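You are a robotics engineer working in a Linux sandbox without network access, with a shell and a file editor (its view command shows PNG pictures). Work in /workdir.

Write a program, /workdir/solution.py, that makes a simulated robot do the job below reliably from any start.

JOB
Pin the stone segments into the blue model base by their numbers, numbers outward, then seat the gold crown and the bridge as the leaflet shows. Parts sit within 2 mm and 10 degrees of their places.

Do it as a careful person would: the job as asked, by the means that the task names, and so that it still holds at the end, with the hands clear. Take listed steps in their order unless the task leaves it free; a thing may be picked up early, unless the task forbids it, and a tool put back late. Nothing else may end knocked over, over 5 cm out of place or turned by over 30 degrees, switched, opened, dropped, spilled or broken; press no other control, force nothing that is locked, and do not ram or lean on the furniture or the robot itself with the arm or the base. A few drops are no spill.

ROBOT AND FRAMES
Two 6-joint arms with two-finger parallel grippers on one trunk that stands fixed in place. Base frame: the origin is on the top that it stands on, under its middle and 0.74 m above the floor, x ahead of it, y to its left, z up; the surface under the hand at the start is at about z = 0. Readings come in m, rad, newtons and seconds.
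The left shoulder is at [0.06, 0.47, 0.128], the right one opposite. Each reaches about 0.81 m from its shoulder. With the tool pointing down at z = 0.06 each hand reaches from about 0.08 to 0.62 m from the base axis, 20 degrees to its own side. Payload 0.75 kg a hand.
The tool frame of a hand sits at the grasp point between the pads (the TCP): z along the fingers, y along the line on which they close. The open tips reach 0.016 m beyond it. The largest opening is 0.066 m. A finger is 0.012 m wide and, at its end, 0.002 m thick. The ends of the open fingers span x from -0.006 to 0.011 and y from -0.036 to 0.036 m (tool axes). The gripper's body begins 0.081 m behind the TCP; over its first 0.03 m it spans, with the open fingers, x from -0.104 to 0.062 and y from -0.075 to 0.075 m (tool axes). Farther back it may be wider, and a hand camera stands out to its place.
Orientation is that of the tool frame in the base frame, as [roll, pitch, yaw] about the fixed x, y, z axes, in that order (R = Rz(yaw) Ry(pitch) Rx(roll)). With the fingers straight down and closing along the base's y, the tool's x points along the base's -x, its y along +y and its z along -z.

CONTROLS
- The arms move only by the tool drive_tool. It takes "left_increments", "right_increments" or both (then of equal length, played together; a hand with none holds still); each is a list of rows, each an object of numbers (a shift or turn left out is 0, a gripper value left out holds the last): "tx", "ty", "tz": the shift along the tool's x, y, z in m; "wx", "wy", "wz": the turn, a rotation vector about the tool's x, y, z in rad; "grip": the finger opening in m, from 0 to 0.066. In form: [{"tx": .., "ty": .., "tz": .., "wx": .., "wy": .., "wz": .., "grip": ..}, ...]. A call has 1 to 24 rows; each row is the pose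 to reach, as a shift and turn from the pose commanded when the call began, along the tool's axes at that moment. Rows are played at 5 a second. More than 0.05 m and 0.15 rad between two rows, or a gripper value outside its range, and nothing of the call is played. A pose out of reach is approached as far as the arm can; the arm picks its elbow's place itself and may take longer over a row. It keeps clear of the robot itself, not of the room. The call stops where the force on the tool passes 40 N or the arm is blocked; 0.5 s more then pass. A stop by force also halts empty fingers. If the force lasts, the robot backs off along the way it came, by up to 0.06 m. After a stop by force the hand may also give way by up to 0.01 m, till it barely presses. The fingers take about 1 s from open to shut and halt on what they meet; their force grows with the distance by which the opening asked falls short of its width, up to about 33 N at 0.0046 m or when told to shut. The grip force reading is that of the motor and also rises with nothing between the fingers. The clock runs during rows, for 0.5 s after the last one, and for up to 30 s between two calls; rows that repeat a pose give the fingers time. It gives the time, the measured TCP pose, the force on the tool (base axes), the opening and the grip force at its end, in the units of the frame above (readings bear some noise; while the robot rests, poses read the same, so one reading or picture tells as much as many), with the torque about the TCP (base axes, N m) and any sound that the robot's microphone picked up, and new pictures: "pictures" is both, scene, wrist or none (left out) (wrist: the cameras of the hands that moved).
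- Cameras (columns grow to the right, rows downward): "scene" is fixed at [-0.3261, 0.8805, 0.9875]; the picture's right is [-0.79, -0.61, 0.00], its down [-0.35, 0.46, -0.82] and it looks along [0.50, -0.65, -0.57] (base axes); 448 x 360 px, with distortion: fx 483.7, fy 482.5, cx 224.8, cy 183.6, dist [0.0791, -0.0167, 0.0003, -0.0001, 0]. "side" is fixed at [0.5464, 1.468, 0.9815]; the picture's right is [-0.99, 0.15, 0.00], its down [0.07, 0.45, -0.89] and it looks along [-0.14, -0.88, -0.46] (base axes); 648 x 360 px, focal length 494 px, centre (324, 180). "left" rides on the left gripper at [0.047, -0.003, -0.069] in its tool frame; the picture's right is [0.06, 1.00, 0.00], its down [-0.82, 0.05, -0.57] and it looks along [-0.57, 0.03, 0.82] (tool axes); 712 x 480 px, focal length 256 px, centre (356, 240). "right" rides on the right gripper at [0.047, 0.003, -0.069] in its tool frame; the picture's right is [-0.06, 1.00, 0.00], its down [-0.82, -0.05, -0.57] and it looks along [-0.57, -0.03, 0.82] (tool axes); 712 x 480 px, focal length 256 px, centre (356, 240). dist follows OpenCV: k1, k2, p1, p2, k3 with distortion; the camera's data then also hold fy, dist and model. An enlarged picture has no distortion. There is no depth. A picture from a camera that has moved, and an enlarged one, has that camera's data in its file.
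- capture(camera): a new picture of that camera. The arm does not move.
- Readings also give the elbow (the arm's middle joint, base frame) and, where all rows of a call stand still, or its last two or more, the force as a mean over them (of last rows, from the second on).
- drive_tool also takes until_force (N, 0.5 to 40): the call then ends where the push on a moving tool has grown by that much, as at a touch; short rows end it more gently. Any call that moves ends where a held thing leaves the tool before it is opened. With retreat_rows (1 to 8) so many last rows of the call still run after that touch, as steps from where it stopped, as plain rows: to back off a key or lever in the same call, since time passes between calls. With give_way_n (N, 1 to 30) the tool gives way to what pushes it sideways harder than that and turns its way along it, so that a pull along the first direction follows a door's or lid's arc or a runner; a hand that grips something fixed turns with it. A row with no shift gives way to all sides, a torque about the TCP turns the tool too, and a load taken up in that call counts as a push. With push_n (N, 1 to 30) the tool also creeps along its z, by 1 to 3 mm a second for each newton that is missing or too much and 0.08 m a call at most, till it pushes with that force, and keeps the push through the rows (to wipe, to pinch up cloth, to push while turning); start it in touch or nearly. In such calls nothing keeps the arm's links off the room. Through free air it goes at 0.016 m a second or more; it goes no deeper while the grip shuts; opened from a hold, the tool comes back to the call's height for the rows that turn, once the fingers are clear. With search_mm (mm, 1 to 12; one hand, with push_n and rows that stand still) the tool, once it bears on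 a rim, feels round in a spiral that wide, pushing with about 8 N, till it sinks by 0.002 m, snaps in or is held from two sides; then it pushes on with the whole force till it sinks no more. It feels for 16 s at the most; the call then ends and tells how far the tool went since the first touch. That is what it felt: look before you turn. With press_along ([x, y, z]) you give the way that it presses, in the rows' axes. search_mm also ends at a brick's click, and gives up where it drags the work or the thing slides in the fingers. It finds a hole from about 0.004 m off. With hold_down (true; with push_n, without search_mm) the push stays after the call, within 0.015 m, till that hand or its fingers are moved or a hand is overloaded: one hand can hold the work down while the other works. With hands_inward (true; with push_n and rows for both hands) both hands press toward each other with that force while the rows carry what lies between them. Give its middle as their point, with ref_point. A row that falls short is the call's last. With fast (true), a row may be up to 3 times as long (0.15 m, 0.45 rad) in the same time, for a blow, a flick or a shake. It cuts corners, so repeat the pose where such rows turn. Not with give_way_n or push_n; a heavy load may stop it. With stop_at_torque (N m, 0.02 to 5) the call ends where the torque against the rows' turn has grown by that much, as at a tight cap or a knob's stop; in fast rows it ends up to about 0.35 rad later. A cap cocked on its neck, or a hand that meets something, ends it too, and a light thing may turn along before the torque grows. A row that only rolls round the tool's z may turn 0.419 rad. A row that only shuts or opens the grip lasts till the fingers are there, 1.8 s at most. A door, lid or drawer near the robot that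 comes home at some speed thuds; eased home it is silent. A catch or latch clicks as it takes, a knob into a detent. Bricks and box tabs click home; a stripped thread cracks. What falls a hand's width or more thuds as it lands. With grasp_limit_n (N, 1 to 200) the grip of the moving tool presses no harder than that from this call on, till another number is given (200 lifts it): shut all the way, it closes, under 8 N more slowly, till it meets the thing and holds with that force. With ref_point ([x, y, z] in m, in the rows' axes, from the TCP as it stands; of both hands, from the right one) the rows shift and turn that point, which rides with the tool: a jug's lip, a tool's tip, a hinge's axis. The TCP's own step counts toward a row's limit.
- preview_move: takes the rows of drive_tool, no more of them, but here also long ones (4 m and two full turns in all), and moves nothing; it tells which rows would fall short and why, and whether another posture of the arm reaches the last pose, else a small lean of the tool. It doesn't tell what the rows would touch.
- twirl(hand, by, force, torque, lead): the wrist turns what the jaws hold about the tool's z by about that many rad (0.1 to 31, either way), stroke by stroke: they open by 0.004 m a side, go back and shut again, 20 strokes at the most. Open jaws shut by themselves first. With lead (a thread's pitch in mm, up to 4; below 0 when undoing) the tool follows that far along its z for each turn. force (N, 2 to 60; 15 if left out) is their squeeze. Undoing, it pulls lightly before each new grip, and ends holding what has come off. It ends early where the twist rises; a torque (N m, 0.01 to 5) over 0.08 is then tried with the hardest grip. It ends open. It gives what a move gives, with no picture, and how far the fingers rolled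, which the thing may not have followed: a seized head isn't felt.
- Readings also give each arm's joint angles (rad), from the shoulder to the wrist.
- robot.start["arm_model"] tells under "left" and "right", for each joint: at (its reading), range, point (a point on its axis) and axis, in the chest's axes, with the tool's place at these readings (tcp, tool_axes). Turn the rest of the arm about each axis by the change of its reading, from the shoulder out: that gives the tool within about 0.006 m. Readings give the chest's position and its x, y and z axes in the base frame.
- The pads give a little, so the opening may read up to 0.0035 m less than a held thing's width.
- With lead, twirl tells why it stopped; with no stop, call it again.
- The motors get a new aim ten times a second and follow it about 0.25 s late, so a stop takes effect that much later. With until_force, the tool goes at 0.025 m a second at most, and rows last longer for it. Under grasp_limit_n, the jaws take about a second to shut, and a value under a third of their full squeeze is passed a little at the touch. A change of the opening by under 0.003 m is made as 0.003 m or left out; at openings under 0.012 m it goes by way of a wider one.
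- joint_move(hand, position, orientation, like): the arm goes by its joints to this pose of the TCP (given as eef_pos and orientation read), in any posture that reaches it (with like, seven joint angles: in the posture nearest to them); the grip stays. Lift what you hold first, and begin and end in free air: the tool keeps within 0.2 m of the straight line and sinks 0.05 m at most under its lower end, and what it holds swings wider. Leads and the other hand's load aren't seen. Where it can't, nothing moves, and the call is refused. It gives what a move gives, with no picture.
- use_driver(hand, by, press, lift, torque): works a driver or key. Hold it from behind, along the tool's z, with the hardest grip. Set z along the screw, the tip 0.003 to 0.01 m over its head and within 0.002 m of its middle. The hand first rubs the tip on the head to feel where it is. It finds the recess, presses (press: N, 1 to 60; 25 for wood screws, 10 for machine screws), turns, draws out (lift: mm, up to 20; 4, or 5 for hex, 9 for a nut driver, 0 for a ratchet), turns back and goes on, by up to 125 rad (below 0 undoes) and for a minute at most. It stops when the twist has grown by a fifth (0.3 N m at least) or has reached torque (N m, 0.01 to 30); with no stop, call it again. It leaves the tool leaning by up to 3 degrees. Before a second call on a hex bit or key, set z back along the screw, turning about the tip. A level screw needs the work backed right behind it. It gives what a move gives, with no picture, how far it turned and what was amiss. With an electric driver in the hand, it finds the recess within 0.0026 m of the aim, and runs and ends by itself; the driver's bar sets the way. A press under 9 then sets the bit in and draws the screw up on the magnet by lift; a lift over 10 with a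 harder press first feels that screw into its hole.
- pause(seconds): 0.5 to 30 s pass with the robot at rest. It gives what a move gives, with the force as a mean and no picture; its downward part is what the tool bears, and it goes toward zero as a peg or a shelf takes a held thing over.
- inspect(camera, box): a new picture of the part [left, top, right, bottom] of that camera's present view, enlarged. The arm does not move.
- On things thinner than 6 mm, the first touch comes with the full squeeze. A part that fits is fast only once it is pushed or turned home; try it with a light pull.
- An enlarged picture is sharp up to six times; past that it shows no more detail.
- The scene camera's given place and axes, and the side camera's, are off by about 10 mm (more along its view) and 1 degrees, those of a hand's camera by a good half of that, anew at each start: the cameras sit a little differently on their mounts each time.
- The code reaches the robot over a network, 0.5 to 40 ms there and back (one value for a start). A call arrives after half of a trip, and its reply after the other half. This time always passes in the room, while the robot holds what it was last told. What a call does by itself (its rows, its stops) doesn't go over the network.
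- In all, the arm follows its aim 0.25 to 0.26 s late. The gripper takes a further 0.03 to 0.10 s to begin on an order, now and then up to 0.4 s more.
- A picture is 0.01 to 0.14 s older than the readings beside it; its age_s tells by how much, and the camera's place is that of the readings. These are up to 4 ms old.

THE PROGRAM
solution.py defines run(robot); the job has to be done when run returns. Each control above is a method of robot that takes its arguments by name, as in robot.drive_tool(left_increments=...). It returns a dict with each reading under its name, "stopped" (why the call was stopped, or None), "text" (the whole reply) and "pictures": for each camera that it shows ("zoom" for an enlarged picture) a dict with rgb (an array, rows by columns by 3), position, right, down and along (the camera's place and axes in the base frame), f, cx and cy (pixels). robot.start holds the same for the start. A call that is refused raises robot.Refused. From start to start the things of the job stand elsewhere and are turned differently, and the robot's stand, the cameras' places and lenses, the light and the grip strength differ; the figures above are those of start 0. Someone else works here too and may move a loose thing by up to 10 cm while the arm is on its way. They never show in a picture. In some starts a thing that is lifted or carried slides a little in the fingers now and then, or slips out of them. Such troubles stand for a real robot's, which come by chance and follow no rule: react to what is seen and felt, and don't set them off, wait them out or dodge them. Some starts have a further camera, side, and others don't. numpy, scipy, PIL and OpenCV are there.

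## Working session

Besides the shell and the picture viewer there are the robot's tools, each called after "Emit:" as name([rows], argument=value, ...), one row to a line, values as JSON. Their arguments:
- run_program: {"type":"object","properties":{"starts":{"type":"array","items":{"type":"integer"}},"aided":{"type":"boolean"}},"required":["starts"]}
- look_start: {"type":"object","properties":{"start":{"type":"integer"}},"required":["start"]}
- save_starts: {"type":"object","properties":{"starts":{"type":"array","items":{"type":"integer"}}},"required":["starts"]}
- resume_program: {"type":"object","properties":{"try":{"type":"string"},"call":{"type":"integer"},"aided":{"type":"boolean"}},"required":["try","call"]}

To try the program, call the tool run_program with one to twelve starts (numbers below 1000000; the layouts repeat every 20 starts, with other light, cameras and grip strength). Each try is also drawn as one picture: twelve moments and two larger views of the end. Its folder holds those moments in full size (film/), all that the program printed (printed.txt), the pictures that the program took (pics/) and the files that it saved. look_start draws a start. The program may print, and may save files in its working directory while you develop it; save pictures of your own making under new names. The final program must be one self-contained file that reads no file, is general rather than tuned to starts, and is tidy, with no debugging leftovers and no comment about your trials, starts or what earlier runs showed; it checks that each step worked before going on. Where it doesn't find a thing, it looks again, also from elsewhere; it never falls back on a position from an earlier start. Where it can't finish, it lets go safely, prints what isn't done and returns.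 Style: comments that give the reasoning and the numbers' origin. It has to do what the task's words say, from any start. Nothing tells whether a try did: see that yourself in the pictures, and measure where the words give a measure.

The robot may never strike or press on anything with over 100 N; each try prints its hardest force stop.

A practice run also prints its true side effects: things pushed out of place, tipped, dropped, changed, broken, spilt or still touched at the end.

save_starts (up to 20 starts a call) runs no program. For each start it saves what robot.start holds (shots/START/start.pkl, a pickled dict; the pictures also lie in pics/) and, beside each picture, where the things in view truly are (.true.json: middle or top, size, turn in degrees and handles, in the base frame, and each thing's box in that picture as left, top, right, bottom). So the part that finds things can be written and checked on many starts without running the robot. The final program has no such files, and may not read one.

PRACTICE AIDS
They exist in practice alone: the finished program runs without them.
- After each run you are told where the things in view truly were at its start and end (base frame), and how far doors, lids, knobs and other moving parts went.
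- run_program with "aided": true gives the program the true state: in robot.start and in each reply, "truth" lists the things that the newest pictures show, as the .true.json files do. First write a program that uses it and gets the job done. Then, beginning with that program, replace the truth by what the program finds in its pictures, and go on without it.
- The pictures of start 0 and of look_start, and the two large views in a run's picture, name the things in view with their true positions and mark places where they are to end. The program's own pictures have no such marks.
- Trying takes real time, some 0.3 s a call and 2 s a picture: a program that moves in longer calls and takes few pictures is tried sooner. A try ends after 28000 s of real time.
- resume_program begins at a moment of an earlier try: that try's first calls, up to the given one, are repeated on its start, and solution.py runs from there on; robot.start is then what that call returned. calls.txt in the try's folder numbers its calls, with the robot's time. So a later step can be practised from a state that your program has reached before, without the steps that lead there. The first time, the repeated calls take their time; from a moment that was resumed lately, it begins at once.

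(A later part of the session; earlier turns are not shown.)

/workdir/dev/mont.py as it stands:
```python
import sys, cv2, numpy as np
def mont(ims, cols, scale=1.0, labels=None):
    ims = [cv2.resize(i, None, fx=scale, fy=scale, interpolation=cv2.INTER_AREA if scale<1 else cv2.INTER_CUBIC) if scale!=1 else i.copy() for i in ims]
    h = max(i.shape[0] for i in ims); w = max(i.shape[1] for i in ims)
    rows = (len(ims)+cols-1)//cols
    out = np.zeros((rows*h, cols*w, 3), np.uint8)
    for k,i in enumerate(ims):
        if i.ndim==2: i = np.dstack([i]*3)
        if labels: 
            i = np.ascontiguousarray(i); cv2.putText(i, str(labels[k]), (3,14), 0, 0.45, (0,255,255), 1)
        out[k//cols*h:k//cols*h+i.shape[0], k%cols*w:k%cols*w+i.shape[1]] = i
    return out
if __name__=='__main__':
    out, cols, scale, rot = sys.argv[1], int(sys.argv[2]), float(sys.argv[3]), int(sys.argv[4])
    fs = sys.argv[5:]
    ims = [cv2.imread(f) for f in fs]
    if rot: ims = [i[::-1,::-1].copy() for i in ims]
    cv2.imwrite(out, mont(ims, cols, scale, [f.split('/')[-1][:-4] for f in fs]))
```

View /tmp/m.png

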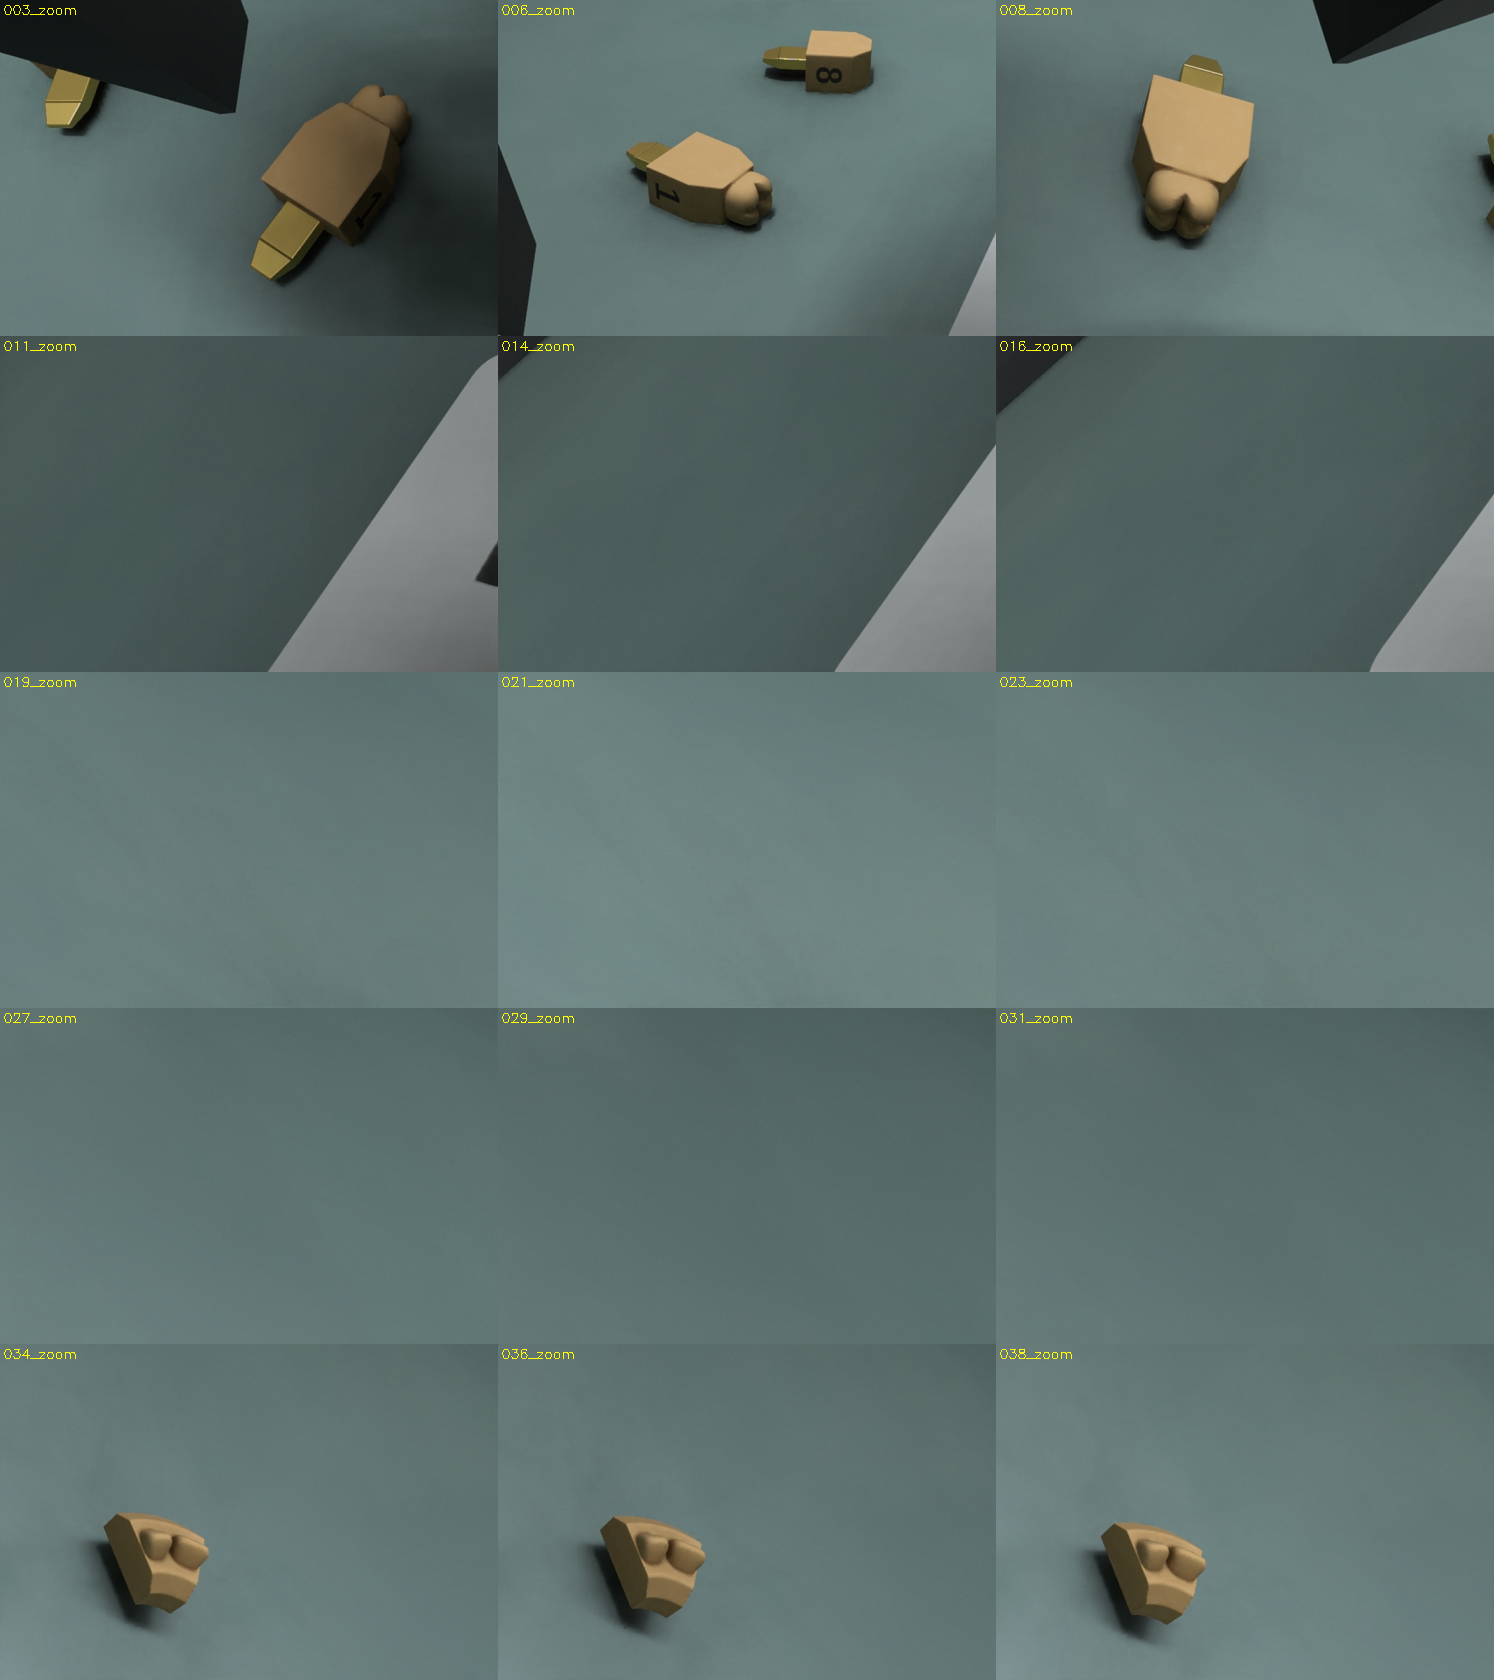

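View /tmp/m2.png

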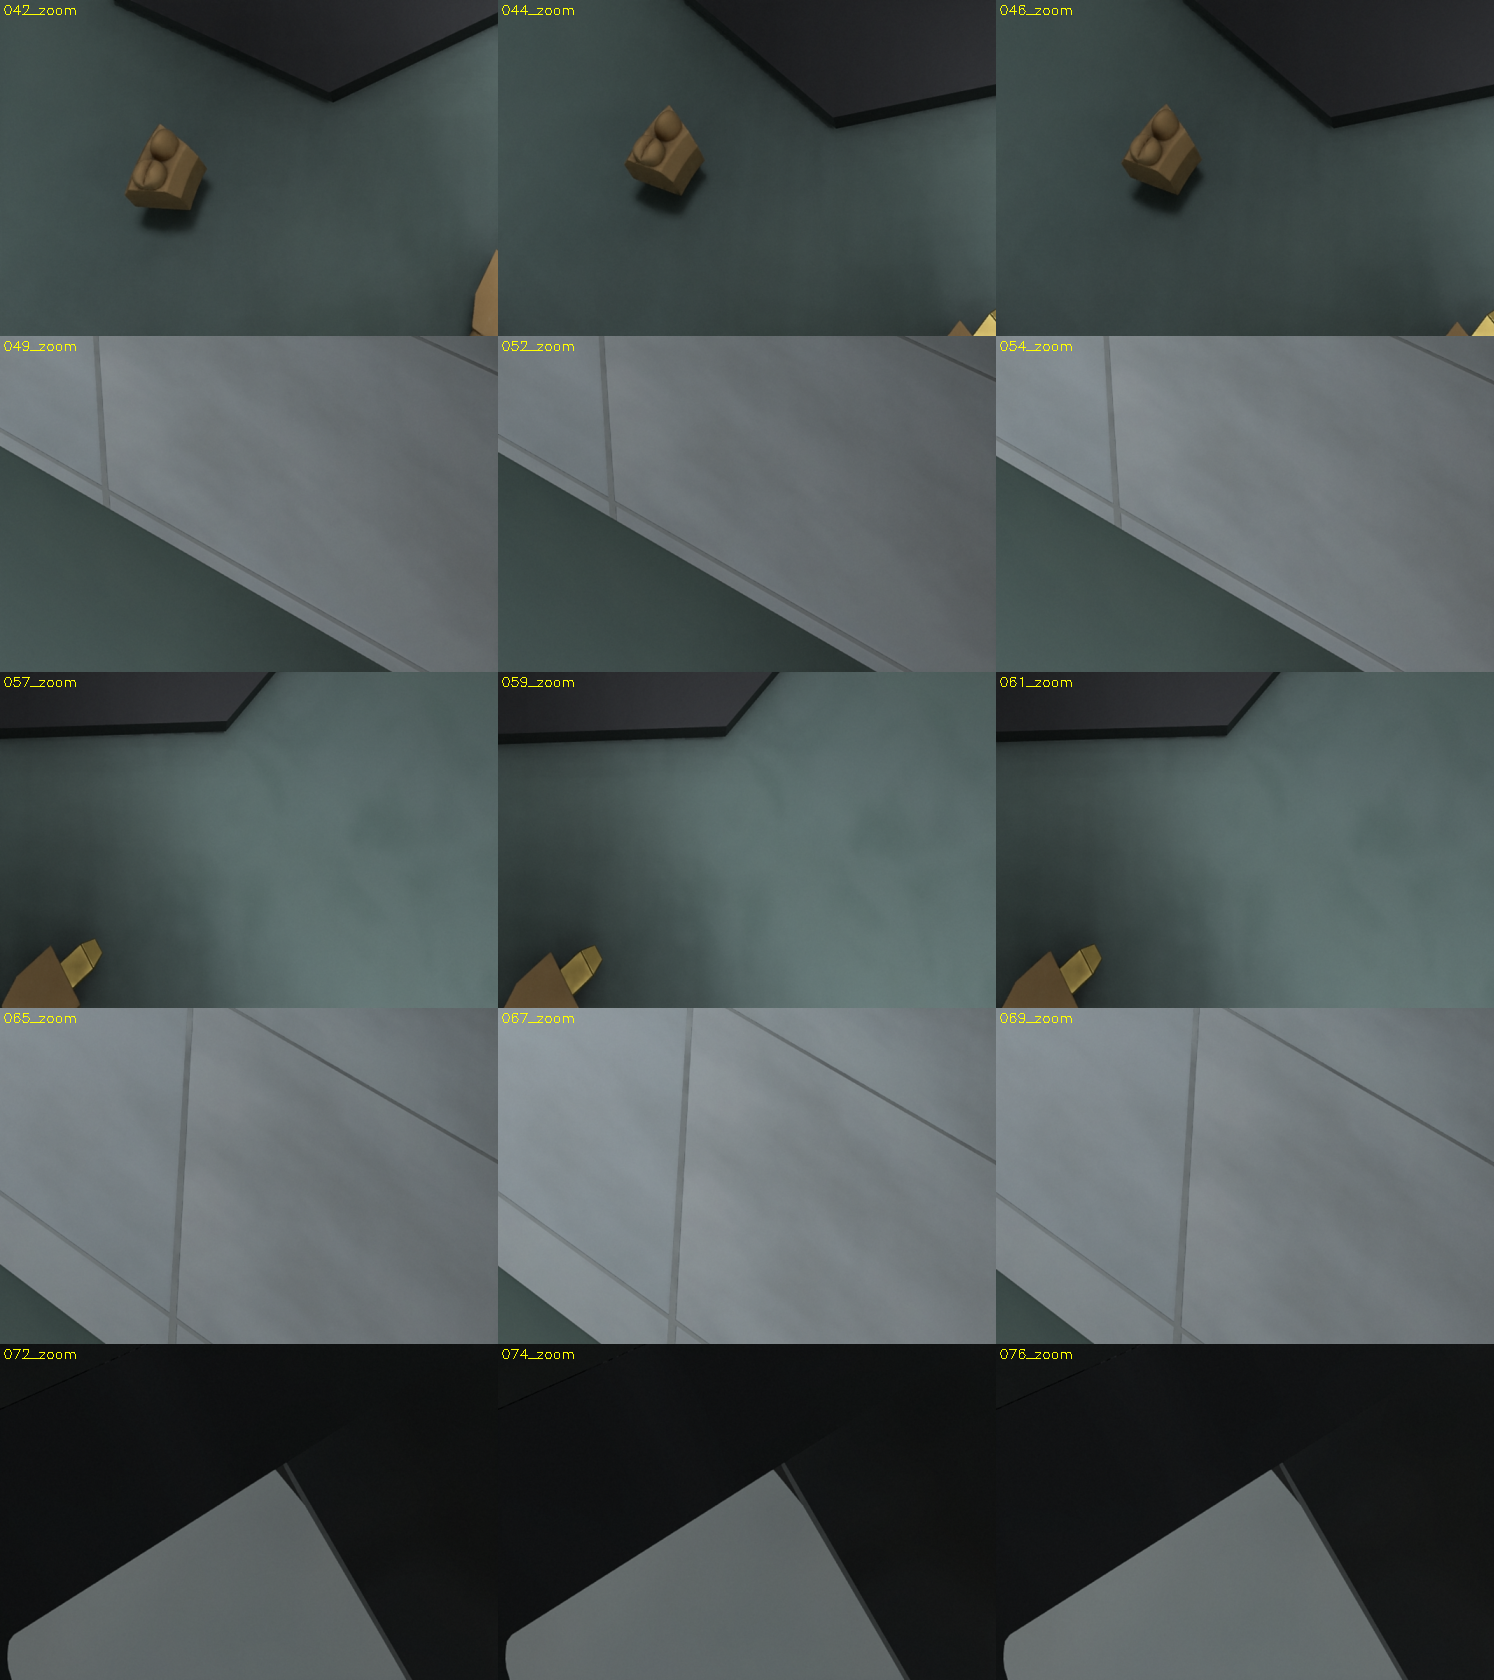

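```bash
cd /workdir
python3 dev/mont.py /tmp/m.png 5 0.5 0 $(for i in $(seq 0 19); do echo shots/$i/pics/000_right.png; done)
python3 - <<'EOF'
import pickle, numpy as np
from scipy.spatial.transform import Rotation as Rot
np.set_printoptions(precision=4, suppress=True, linewidth=200)
for s in range(20):
    d=pickle.load(open(f'/workdir/shots/{s}/start.pkl','rb'))
    R=Rot.from_euler('xyz',d['right_orientation']).as_matrix(); p=np.array(d['right_eef_pos']); c=d['pictures']['right']
    print(s, p, R.T@(c['position']-p), R.T@c['along'], R.T@c['right'], c['f'], c['cx'], c['cy'], c['rgb'].shape, [k for k in c if k in('dist','fy')], d['pictures']['scene']['position'])
EOF
```

```text
0 [ 0.3898 -0.4276  0.2987] [ 0.0481  0.0018 -0.0687] [-0.5738 -0.0334  0.8184] [-0.0595  0.9982 -0.001 ] 256.1 356.0 240.0 (480, 712, 3) [] [-0.3261  0.8805  0.9875]
1 [ 0.3176 -0.4943  0.2694] [ 0.0458  0.0037 -0.0687] [-0.5743 -0.0336  0.818 ] [-0.0589  0.9983 -0.0004] 256.1 356.0 240.0 (480, 712, 3) [] [-0.3417  0.8838  1.0172]
2 [ 0.3109 -0.3406  0.3236] [ 0.0479  0.0034 -0.0689] [-0.5727 -0.0341  0.819 ] [-0.0602  0.9982 -0.0006] 256.1 356.0 240.0 (480, 712, 3) [] [0.0785 0.6642 0.8569]
3 [ 0.3778 -0.435   0.2664] [ 0.0476  0.0046 -0.0688] [-0.5727 -0.0351  0.8191] [-0.0589  0.9982  0.0016] 256.1 356.0 240.0 (480, 712, 3) [] [-0.3881  0.6837  1.1365]
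4 [ 0.3081 -0.3852  0.2624] [ 0.0472  0.0012 -0.0688] [-0.5756 -0.0322  0.8171] [-0.0579  0.9982 -0.0015] 256.1 356.0 240.0 (480, 712, 3) [] [-0.38    0.5743  0.7876]
5 [ 0.3087 -0.4649  0.2675] [ 0.0463  0.004  -0.0687] [-0.5743 -0.0374  0.8178] [-0.0613  0.9981  0.0028] 256.1 356.0 240.0 (480, 712, 3) [] [-0.4138  1.0007  0.8541]
6 [ 0.2669 -0.3697  0.2476] [ 0.0461  0.002  -0.0689] [-0.5728 -0.0347  0.8189] [-0.0602  0.9983  0.0003] 256.1 356.0 240.0 (480, 712, 3) [] [-0.2922  0.6356  1.2387]
7 [ 0.2627 -0.3829  0.3279] [ 0.0457  0.0019 -0.069 ] [-0.573  -0.0343  0.8189] [-0.0591  0.9983  0.0005] 256.1 356.0 240.0 (480, 712, 3) [] [-0.3205  0.5963  0.7913]
8 [ 0.3905 -0.4215  0.2625] [ 0.0465  0.004  -0.069 ] [-0.5735 -0.0356  0.8183] [-0.0614  0.9981  0.0004] 256.1 356.0 240.0 (480, 712, 3) [] [-0.115   0.3779  0.627 ]
9 [ 0.2517 -0.3806  0.3458] [ 0.0459  0.0035 -0.0687] [-0.5746 -0.0333  0.8177] [-0.0583  0.9982 -0.0003] 256.1 356.0 240.0 (480, 712, 3) [] [-0.3029  0.5877  0.6259]
10 [ 0.2938 -0.3903  0.3066] [ 0.0475  0.0009 -0.0689] [-0.5728 -0.035   0.8189] [-0.06    0.9982  0.0007] 256.1 356.0 240.0 (480, 712, 3) [] [-0.3078  0.5689  0.8211]
11 [ 0.2886 -0.3035  0.3405] [ 0.0467  0.0043 -0.0688] [-0.5747 -0.0338  0.8178] [-0.0597  0.9982 -0.0007] 256.1 356.0 240.0 (480, 712, 3) [] [-0.165   0.4604  0.9282]
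12 [ 0.3117 -0.3555  0.3133] [ 0.046   0.0019 -0.0686] [-0.5725 -0.0345  0.8192] [-0.0596  0.9982  0.0003] 256.1 356.0 240.0 (480, 712, 3) [] [-0.1882  0.5241  0.9553]
13 [ 0.2927 -0.3668  0.252 ] [ 0.0466  0.0046 -0.0688] [-0.5743 -0.0343  0.8179] [-0.0593  0.9982  0.0003] 256.1 356.0 240.0 (480, 712, 3) [] [-0.3345  0.586   0.7741]
14 [ 0.3358 -0.4371  0.3268] [ 0.049   0.0025 -0.0688] [-0.5745 -0.0344  0.8178] [-0.0609  0.9981 -0.0007] 256.1 356.0 240.0 (480, 712, 3) [] [-0.261   0.6982  0.6867]
15 [ 0.2721 -0.3923  0.2754] [ 0.0472  0.0007 -0.0687] [-0.5742 -0.0365  0.8179] [-0.0609  0.9982  0.0018] 256.1 356.0 240.0 (480, 712, 3) [] [-0.6367  0.7537  0.9229]
16 [ 0.3021 -0.3326  0.3446] [ 0.0466  0.001  -0.069 ] [-0.5745 -0.0333  0.8177] [-0.0574  0.9984  0.0004] 256.1 356.0 240.0 (480, 712, 3) [] [-0.2529  0.413   0.9339]
17 [ 0.3047 -0.4347  0.3074] [ 0.0462  0.004  -0.0689] [-0.5734 -0.0369  0.8184] [-0.0615  0.9981  0.0019] 256.1 356.0 240.0 (480, 712, 3) [] [-0.1968  0.52    0.8825]
18 [ 0.3723 -0.4246  0.2769] [ 0.0464  0.0045 -0.0689] [-0.5741 -0.0337  0.818 ] [-0.0592  0.9982 -0.0005] 256.1 356.0 240.0 (480, 712, 3) [] [-0.2132  0.3204  0.7104]
19 [ 0.306  -0.4382  0.294 ] [ 0.0454  0.0035 -0.0689] [-0.5738 -0.034   0.8184] [-0.0595  0.9982 -0.0003] 256.1 356.0 240.0 (480, 712, 3) [] [-0.2065  0.4955  0.9175]
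```

View /tmp/m.png

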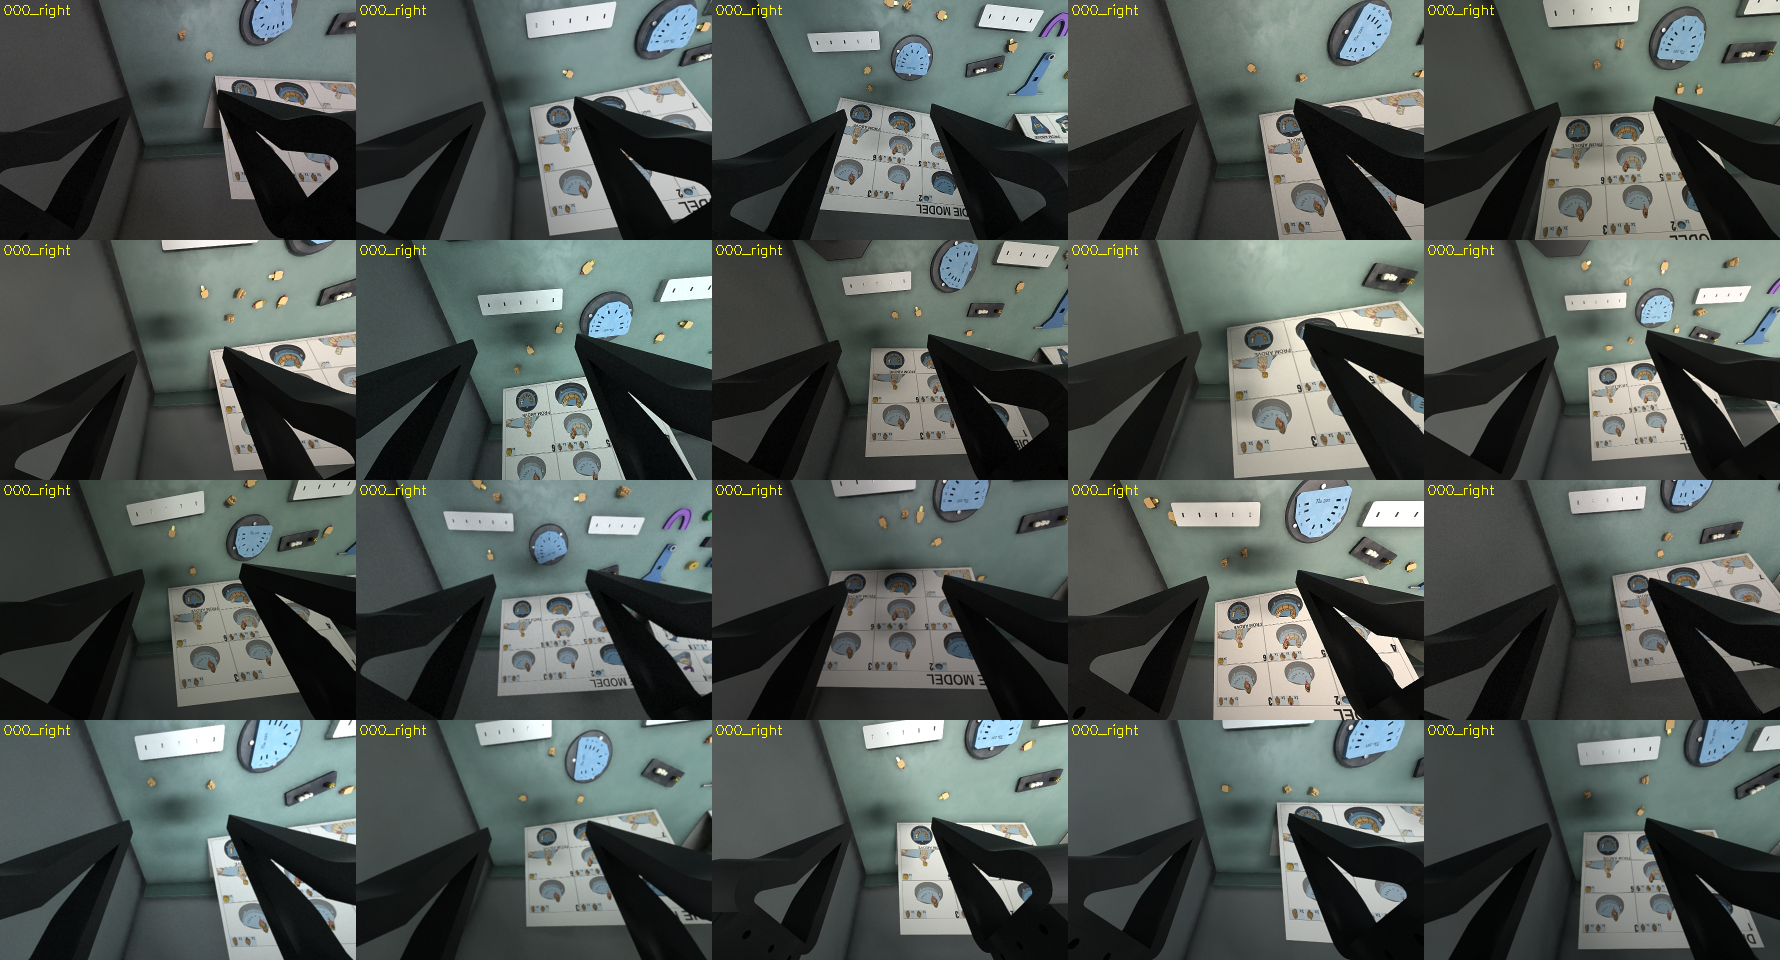

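```bash
cd /workdir && cat > dev/common.py <<'EOF'
import numpy as np, cv2, json, pickle, time
from scipy.spatial.transform import Rotation as Rot
np.set_printoptions(precision=4, suppress=True, linewidth=200)
def Rrpy(o): return Rot.from_euler('xyz', o).as_matrix()
def Rz(a): return Rot.from_euler('z', a).as_matrix()
def Ry(a): return Rot.from_euler('y', a).as_matrix()
def Rx(a): return Rot.from_euler('x', a).as_matrix()
DOWN = np.array([[-1.,0,0],[0,1,0],[0,0,-1]])
SH = np.array([0.06,-0.47,0.128])
LO = np.array([-3.054,-1.815,0.035,-3.054,-1.83,-3.054]); HI = np.array([3.054,1.22,3.106,3.054,2.199,3.054])
def fk(q):
    R = Rz(q[0]) @ Ry(q[1]); corner = SH + R @ [0,0,0.3]; el = SH + R @ [0.06,0,0.3]
    R = R @ Ry(q[2]); w = el + R @ [0,0,0.3]
    R = R @ Rz(q[3]) @ Ry(q[4]) @ Rz(q[5])
    return w + R @ [0,0,0.2], R, corner, el, w
def ik(p, R):
    w = p - 0.2*R[:,2] - SH
    q0 = np.arctan2(w[1], w[0]); r = np.hypot(w[0], w[1]); d = np.hypot(r, w[2]); a = np.hypot(.06,.3); off = np.arctan2(.06,.3)
    c = (d*d - a*a - .09)/(2*a*.3)
    if abs(c) > 1: return None
    bend = np.arccos(c)
    q1 = np.arctan2(r, w[2]) - np.arctan2(.3*np.sin(bend), a+.3*np.cos(bend)) - off
    q2 = bend + off
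    M = (Rz(q0) @ Ry(q1+q2)).T @ R
    q3, q4, q5 = Rot.from_matrix(M).as_euler('ZYZ')
    return np.array([q0,q1,q2,q3,q4,q5])
def safe(q, wall=-0.58):
    if q is None or (q<LO+0.05).any() or (q>HI-0.05).any() or q[4]<0.25 or abs(q[3])>2: return False
    p,R,corner,el,w = fk(q)
    return min(corner[1],el[1],w[1]) > wall+0.045
def joints(r): 
    j = r['right_joint angles']; return np.array([j[0],j[1],j[3],j[4],j[5],j[6]])

class Arm:
    def __init__(s, robot, side='right'):
        s.r = robot; s.side = side
        s.last = robot.start
        s.p, s.R = s.meas()
        c = robot.start['pictures'][side]
        s.cp = s.R.T @ (c['position']-s.p); s.cR = s.R.T @ np.stack([c['right'],c['down'],c['along']],1)
    def meas(s):
        return np.array(s.last[s.side+'_eef_pos']), Rrpy(s.last[s.side+'_orientation'])
    def cam(s):
        p,R = s.meas(); M = R @ s.cR
        return dict(position=p+R@s.cp, right=M[:,0], down=M[:,1], along=M[:,2], f=256.1, cx=356., cy=240.)
    def play(s, poses, grip=None, **kw):
        i = 0
        while i < len(poses):
            rows = []
            for p,R in poses[i:i+20]:
                a = s.R.T @ (p-s.p); b = Rot.from_matrix(s.R.T @ R).as_rotvec()
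                row = {k: float(v) for k,v in zip(('tx','ty','tz','wx','wy','wz'), np.r_[a,b])}
                if grip is not None: row['grip'] = grip
                rows.append(row)
            i += 20
            s.last = s.r.drive_tool(**{s.side+'_increments': rows}, **kw)
            s.p, s.R = p, R
            if s.last['stopped']:
                print('STOPPED', s.last['stopped']); s.p, s.R = s.meas(); break
        return s.last
    def go(s, p, R=None, grip=None, step=0.04, rstep=0.13, hold=0, **kw):
        p = np.array(p, float); R = s.R if R is None else R
        d = p-s.p; w = Rot.from_matrix(s.R.T @ R).as_rotvec()
        n = max(1, int(np.ceil(max(np.linalg.norm(d)/step, np.linalg.norm(w)/rstep))))
        poses = [(s.p+d*i/n, s.R @ Rot.from_rotvec(w*i/n).as_matrix()) for i in list(range(1,n+1))+[n]*hold]
        assert all(safe(ik(*x)) for x in poses), 'unsafe'
        return s.play(poses, grip, **kw)
    def goj(s, p, R, grip=None, lift=0.05, **kw):
        q0, q1 = ik(s.p, s.R), ik(p, R)
        assert safe(q1), 'unsafe goal'
        ts = np.linspace(0,1,200); P = [fk(q0+(q1-q0)*t)[:2] for t in ts]
        P = [(a+[0,0,lift*np.sin(np.pi*t)], b) for (a,b),t in zip(P,ts)]
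        poses = []; cur = P[0]
        for k in range(1,200):
            if k==199 or np.linalg.norm(P[k+1][0]-cur[0])>0.035 or Rot.from_matrix(cur[1].T@P[k+1][1]).magnitude()>0.135:
                poses.append(P[k]); cur = P[k]
        return s.play(poses, grip, **kw)
    def zoom(s, P, half=40):
        return zoom_at(s.r, s.side, s.cam(), P, half)

def proj(c, P):
    P = np.asarray(P, float) - c['position']
    z = P @ c['along']
    return np.stack([c['cx'] + c['f']*(P @ c['right'])/z, c['cy'] + c['f']*(P @ c['down'])/z], -1)
def zoom_at(robot, cam, c, P, half):
    u, v = proj(c, P)
    hw, hh = half*712/480, half
    u = min(max(u, hw), 712-hw); v = min(max(v, hh), 480-hh)
    return robot.inspect(camera=cam, box=[int(u-hw), int(v-hh), int(u+hw), int(v+hh)])
def rec(r, **kw):
    d = {k:v for k,v in r.items() if k.startswith('right') or k in ('time_s','truth','stopped')}
    d['pictures'] = r.get('pictures'); d.update(kw); return d
EOF
python3 - <<'EOF'
import sys; sys.path.insert(0,'/workdir/dev')
from common import *
for q,p,o in (([0.744, 0.052, 1.311, -0.239, 1.529, 0.717],[0.3991, -0.2228, 0.2989],[-3.13, 0.345, -3.135]),([0.691, 0.337, 1.143, 0.414, 2.093, 0.82],[0.3, -0.1808, 0.2517],[-3.138, -0.581, 3.141]),([0.716, -0.414, 1.787, 0.045, 2.068, -2.868],[0.1821, -0.3532, 0.2948],[3.103, 0.3, 0.452])):
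    P,R,c,e,w = fk(np.array(q)); print(P-p, Rot.from_matrix(R.T@Rrpy(o)).as_rotvec(), c, e, ik(np.array(p),Rrpy(o))-q)
EOF
```

```text
[-0.      0.0006 -0.0008] [-0.0013 -0.0007  0.0026] [ 0.0715 -0.4594  0.4276] [ 0.1156 -0.4189  0.4245] [-0.0016 -0.0018 -0.0003  0.001   0.0002  0.0006]
[ 0.0004  0.0001 -0.0003] [ 0.0012 -0.0008  0.0004] [ 0.1364 -0.4068  0.4111] [ 0.1801 -0.3707  0.3913] [ 0.001  -0.0012  0.0004 -0.0011  0.0006  0.001 ]
[0.0005 0.0003 0.    ] [ 0.0003 -0.0001  0.    ] [-0.031  -0.5492  0.4027] [ 0.0104 -0.5132  0.4268] [ 0.0001 -0.0019  0.0015  0.0003  0.0004  0.0003]
```

```bash
cd /workdir && cat > dev/e4.py <<'EOF'
def run(robot):
    A = Arm(robot,'right')
    T = {t['name']:t for t in robot.start['truth']}
    B = np.array(T['blue model base']['centre']); B[2]=0.03
    az = np.arctan2(B[1]+0.47, B[0]-0.06)
    log = []
    rng = np.random.default_rng(0)
    def view(yaw, pitch, roll, dist):
        R = Rz(az+yaw) @ Ry(pitch) @ Rx(roll) @ DOWN
        d = R @ np.array([-0.45,0,0.893])
        p = B - dist*d - R @ A.cp
        return p, R
    k = 0
    for yaw in (0,-0.8,-1.6,-2.4,-1.2,0.0,0.8,1.6,2.4,1.2):
        for pitch, roll, dist in ((0.45,0,0.17),(0.0,0,0.17),(0.3,0.3*(-1)**k,0.22)):
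            p,R = view(yaw,pitch,roll,dist)
            if not safe(ik(p,R)): print('skip'); continue
            r = A.goj(p,R,lift=0.02)
            z = A.zoom(B, 256*0.062/dist)
            log.append(rec(z, cmd=(p,R), kind='view', **{k_:v for k_,v in r.items() if k_.startswith('right')}))
        k += 1
    p,R = view(0,0.1,0,0.15)
    A.goj(p,R)
    for ax in range(3):
        for sgn,n in ((1,12),(-1,20),(1,8)):
            for i in range(n):
                d = np.zeros(3); d[ax]=sgn*0.0004
                r = A.go(A.p+d)
                print(ax, A.p*1000, np.array(r['right_eef_pos'])*1000, (np.array(r['right_eef_pos'])-A.p)*1000, r['right_orientation'], r['right_ft_force'])
                pic = A.zoom(B,90)['pictures'] if i%2==1 else None
                log.append(rec(r, cmd=(A.p,A.R), kind='step', pictures=pic))
    pickle.dump(log, open('log.pkl','wb'))
EOF
cat dev/common.py dev/e4.py > solution.py
```

```text
(no output)
```

Emit:
run_program(starts=[2], aided=true)

```text
start 2: the program ran to its end; ended at 142 s after 237 calls; force stops 0; side effects: none; picture: runs/006_start2/film.png
truly, at the start (base frame, m): blue model base middle [0.317, -0.273, 0.015], turned -98.0 degrees; molar segment middle [0.197, -0.326, 0.004], turned 171.0 degrees; crown die middle [0.342, -0.399, 0.005], turned 41.0 degrees; three-tooth segment middle [0.292, -0.011, 0.011], turned -63.0 degrees; left incisor segment middle [0.205, -0.291, 0.018], turned -55.0 degrees; right incisor segment middle [0.138, -0.275, 0.018], turned -175.0 degrees; canine segment middle [0.39, -0.398, 0.018], turned -146.0 degrees; premolar die middle [0.085, -0.111, 0.003], turned 60.0 degrees; gap segment middle [0.081, -0.34, 0.005], turned 79.0 degrees; bridge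 die middle [0.224, -0.206, 0.005], turned 164.0 degrees; gold crown middle [0.338, -0.033, 0.026], turned -79.0 degrees; porcelain bridge middle [0.348, -0.081, 0.026], turned -79.0 degrees; incisal pin middle [0.44, 0.462, 0.049], turned -90.0 degrees; green upper model middle [0.343, 0.455, 0.014], turned -90.0 degrees; post rack middle [0.439, 0.51, 0.012], turned -90.0 degrees; white mounting plate middle [0.349, 0.55, 0.015], turned -90.0 degrees
truly, at the end (base frame, m): blue model base middle [0.317, -0.273, 0.015], turned -98.0 degrees; molar segment middle [0.197, -0.326, 0.004], turned 171.0 degrees; crown die middle [0.342, -0.399, 0.005], turned 41.0 degrees; three-tooth segment middle [0.292, -0.011, 0.011], turned -63.0 degrees; left incisor segment middle [0.205, -0.291, 0.018], turned -55.0 degrees; right incisor segment middle [0.138, -0.275, 0.018], turned -175.0 degrees; canine segment middle [0.39, -0.398, 0.018], turned -146.0 degrees; premolar die middle [0.085, -0.111, 0.003], turned 60.0 degrees; gap segment middle [0.081, -0.34, 0.005], turned 79.0 degrees; bridge die middle [0.224, -0.206, 0.005], turned 164.0 degrees; porcelain bridge middle [0.348, -0.081, 0.026], turned -79.0 degrees; incisal pin middle [0.44, 0.462, 0.049], turned -90.0 degrees; die rack middle [0.269, -0.445, 0.009], turned -90.0 degrees; green upper model middle [0.343, 0.455, 0.014], turned -90.0 degrees; post rack middle [0.439, 0.51, 0.012], turned -90.0 degrees; white mounting plate middle [0.349, 0.55, 0.015], turned -90.0 degrees
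.1348 -0.3678 -0.0121] [-3.14, -0.108, -2.484] [-0.9, -0.3, -0.3]
2 [ 308.7652 -283.6322   97.9121] [ 309.  -284.    98.2] [ 0.2348 -0.3678  0.2879] [-3.14, -0.108, -2.484] [0.5, 0.9, 1.2]
2 [ 308.7652 -283.6322   97.5121] [ 309.  -284.    98.2] [ 0.2348 -0.3678  0.6879] [-3.14, -0.108, -2.484] [0.5, 0.6, 0.4]
2 [ 308.7652 -283.6322   97.1121] [ 309.3 -283.4   98. ] [0.5348 0.2322 0.8879] [-3.14, -0.105, -2.484] [1.4, 0.5, 1.0]
2 [ 308.7652 -283.6322   96.7121] [ 309.3 -283.4   97.9] [0.5348 0.2322 1.1879] [-3.14, -0.105, -2.484] [0.3, 0.2, 1.4]
2 [ 308.7652 -283.6322   96.3121] [ 309.2 -283.4   97.8] [0.4348 0.2322 1.4879] [-3.14, -0.105, -2.482] [1.1, 0.5, 0.9]
2 [ 308.7652 -283.6322   95.9121] [ 309.7 -283.    97.7] [0.9348 0.6322 1.7879] [-3.14, -0.101, -2.482] [1.0, 0.3, 2.1]
2 [ 308.7652 -283.6322   95.5121] [ 309.8 -282.9   97.5] [1.0348 0.7322 1.9879] [-3.14, -0.101, -2.482] [0.6, 1.5, 0.0]
2 [ 308.7652 -283.6322   95.1121] [ 309.8 -283.    97.4] [1.0348 0.6322 2.2879] [-3.14, -0.101, -2.482] [1.5, 0.8, 2.0]
2 [ 308.7652 -283.6322   94.7121] [ 309.8 -283.    97.2] [1.0348 0.6322 2.4879] [-3.14, -0.099, -2.482] [1.5, 1.5, 2.0]
2 [ 308.7652 -283.6322   94.3121] [ 309.1 -283.3   96. ] [0.3348 0.3322 1.6879] [-3.14, -0.101, -2.482] [1.4, 1.2, 1.7]
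2 [ 308.7652 -283.6322   93.9121] [ 309.  -283.4   95.8] [0.2348 0.2322 1.8879] [-3.14, -0.101, -2.482] [1.6, 1.8, 1.3]
2 [ 308.7652 -283.6322   93.5121] [ 309.1 -283.3   95.7] [0.3348 0.3322 2.1879] [-3.14, -0.101, -2.484] [0.5, 0.5, 1.6]
2 [ 308.7652 -283.6322   93.9121] [ 309.  -283.3   95.5] [0.2348 0.3322 1.5879] [-3.14, -0.101, -2.484] [-0.1, 0.2, 1.5]
2 [ 308.7652 -283.6322   94.3121] [ 309.  -283.5   95.2] [0.2348 0.1322 0.8879] [-3.14, -0.101, -2.484] [0.5, -0.4, 1.5]
2 [ 308.7652 -283.6322   94.7121] [ 308.9 -283.5   95.2] [0.1348 0.1322 0.4879] [-3.14, -0.101, -2.484] [-0.3, 0.0, 1.3]
2 [ 308.7652 -283.6322   95.1121] [ 308.9 -283.5   95.1] [ 0.1348  0.1322 -0.0121] [-3.14, -0.101, -2.484] [-0.8, 0.0, -0.2]
2 [ 308.7652 -283.6322   95.5121] [ 309.  -283.6   95.1] [ 0.2348  0.0322 -0.4121] [-3.14, -0.101, -2.484] [-1.6, 0.6, -0.4]
2 [ 308.7652 -283.6322   95.9121] [ 309.  -283.6   95.2] [ 0.2348  0.0322 -0.7121] [-3.14, -0.101, -2.484] [0.0, -0.8, -0.7]
2 [ 308.7652 -283.6322   96.3121] [ 308.9 -283.5   95.2] [ 0.1348  0.1322 -1.1121] [-3.14, -0.101, -2.484] [0.0, -0.1, -1.0]
2 [ 308.7652 -283.6322   96.7121] [ 308.9 -283.5   95.2] [ 0.1348  0.1322 -1.5121] [-3.14, -0.101, -2.482] [0.3, -0.9, -0.8]
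```

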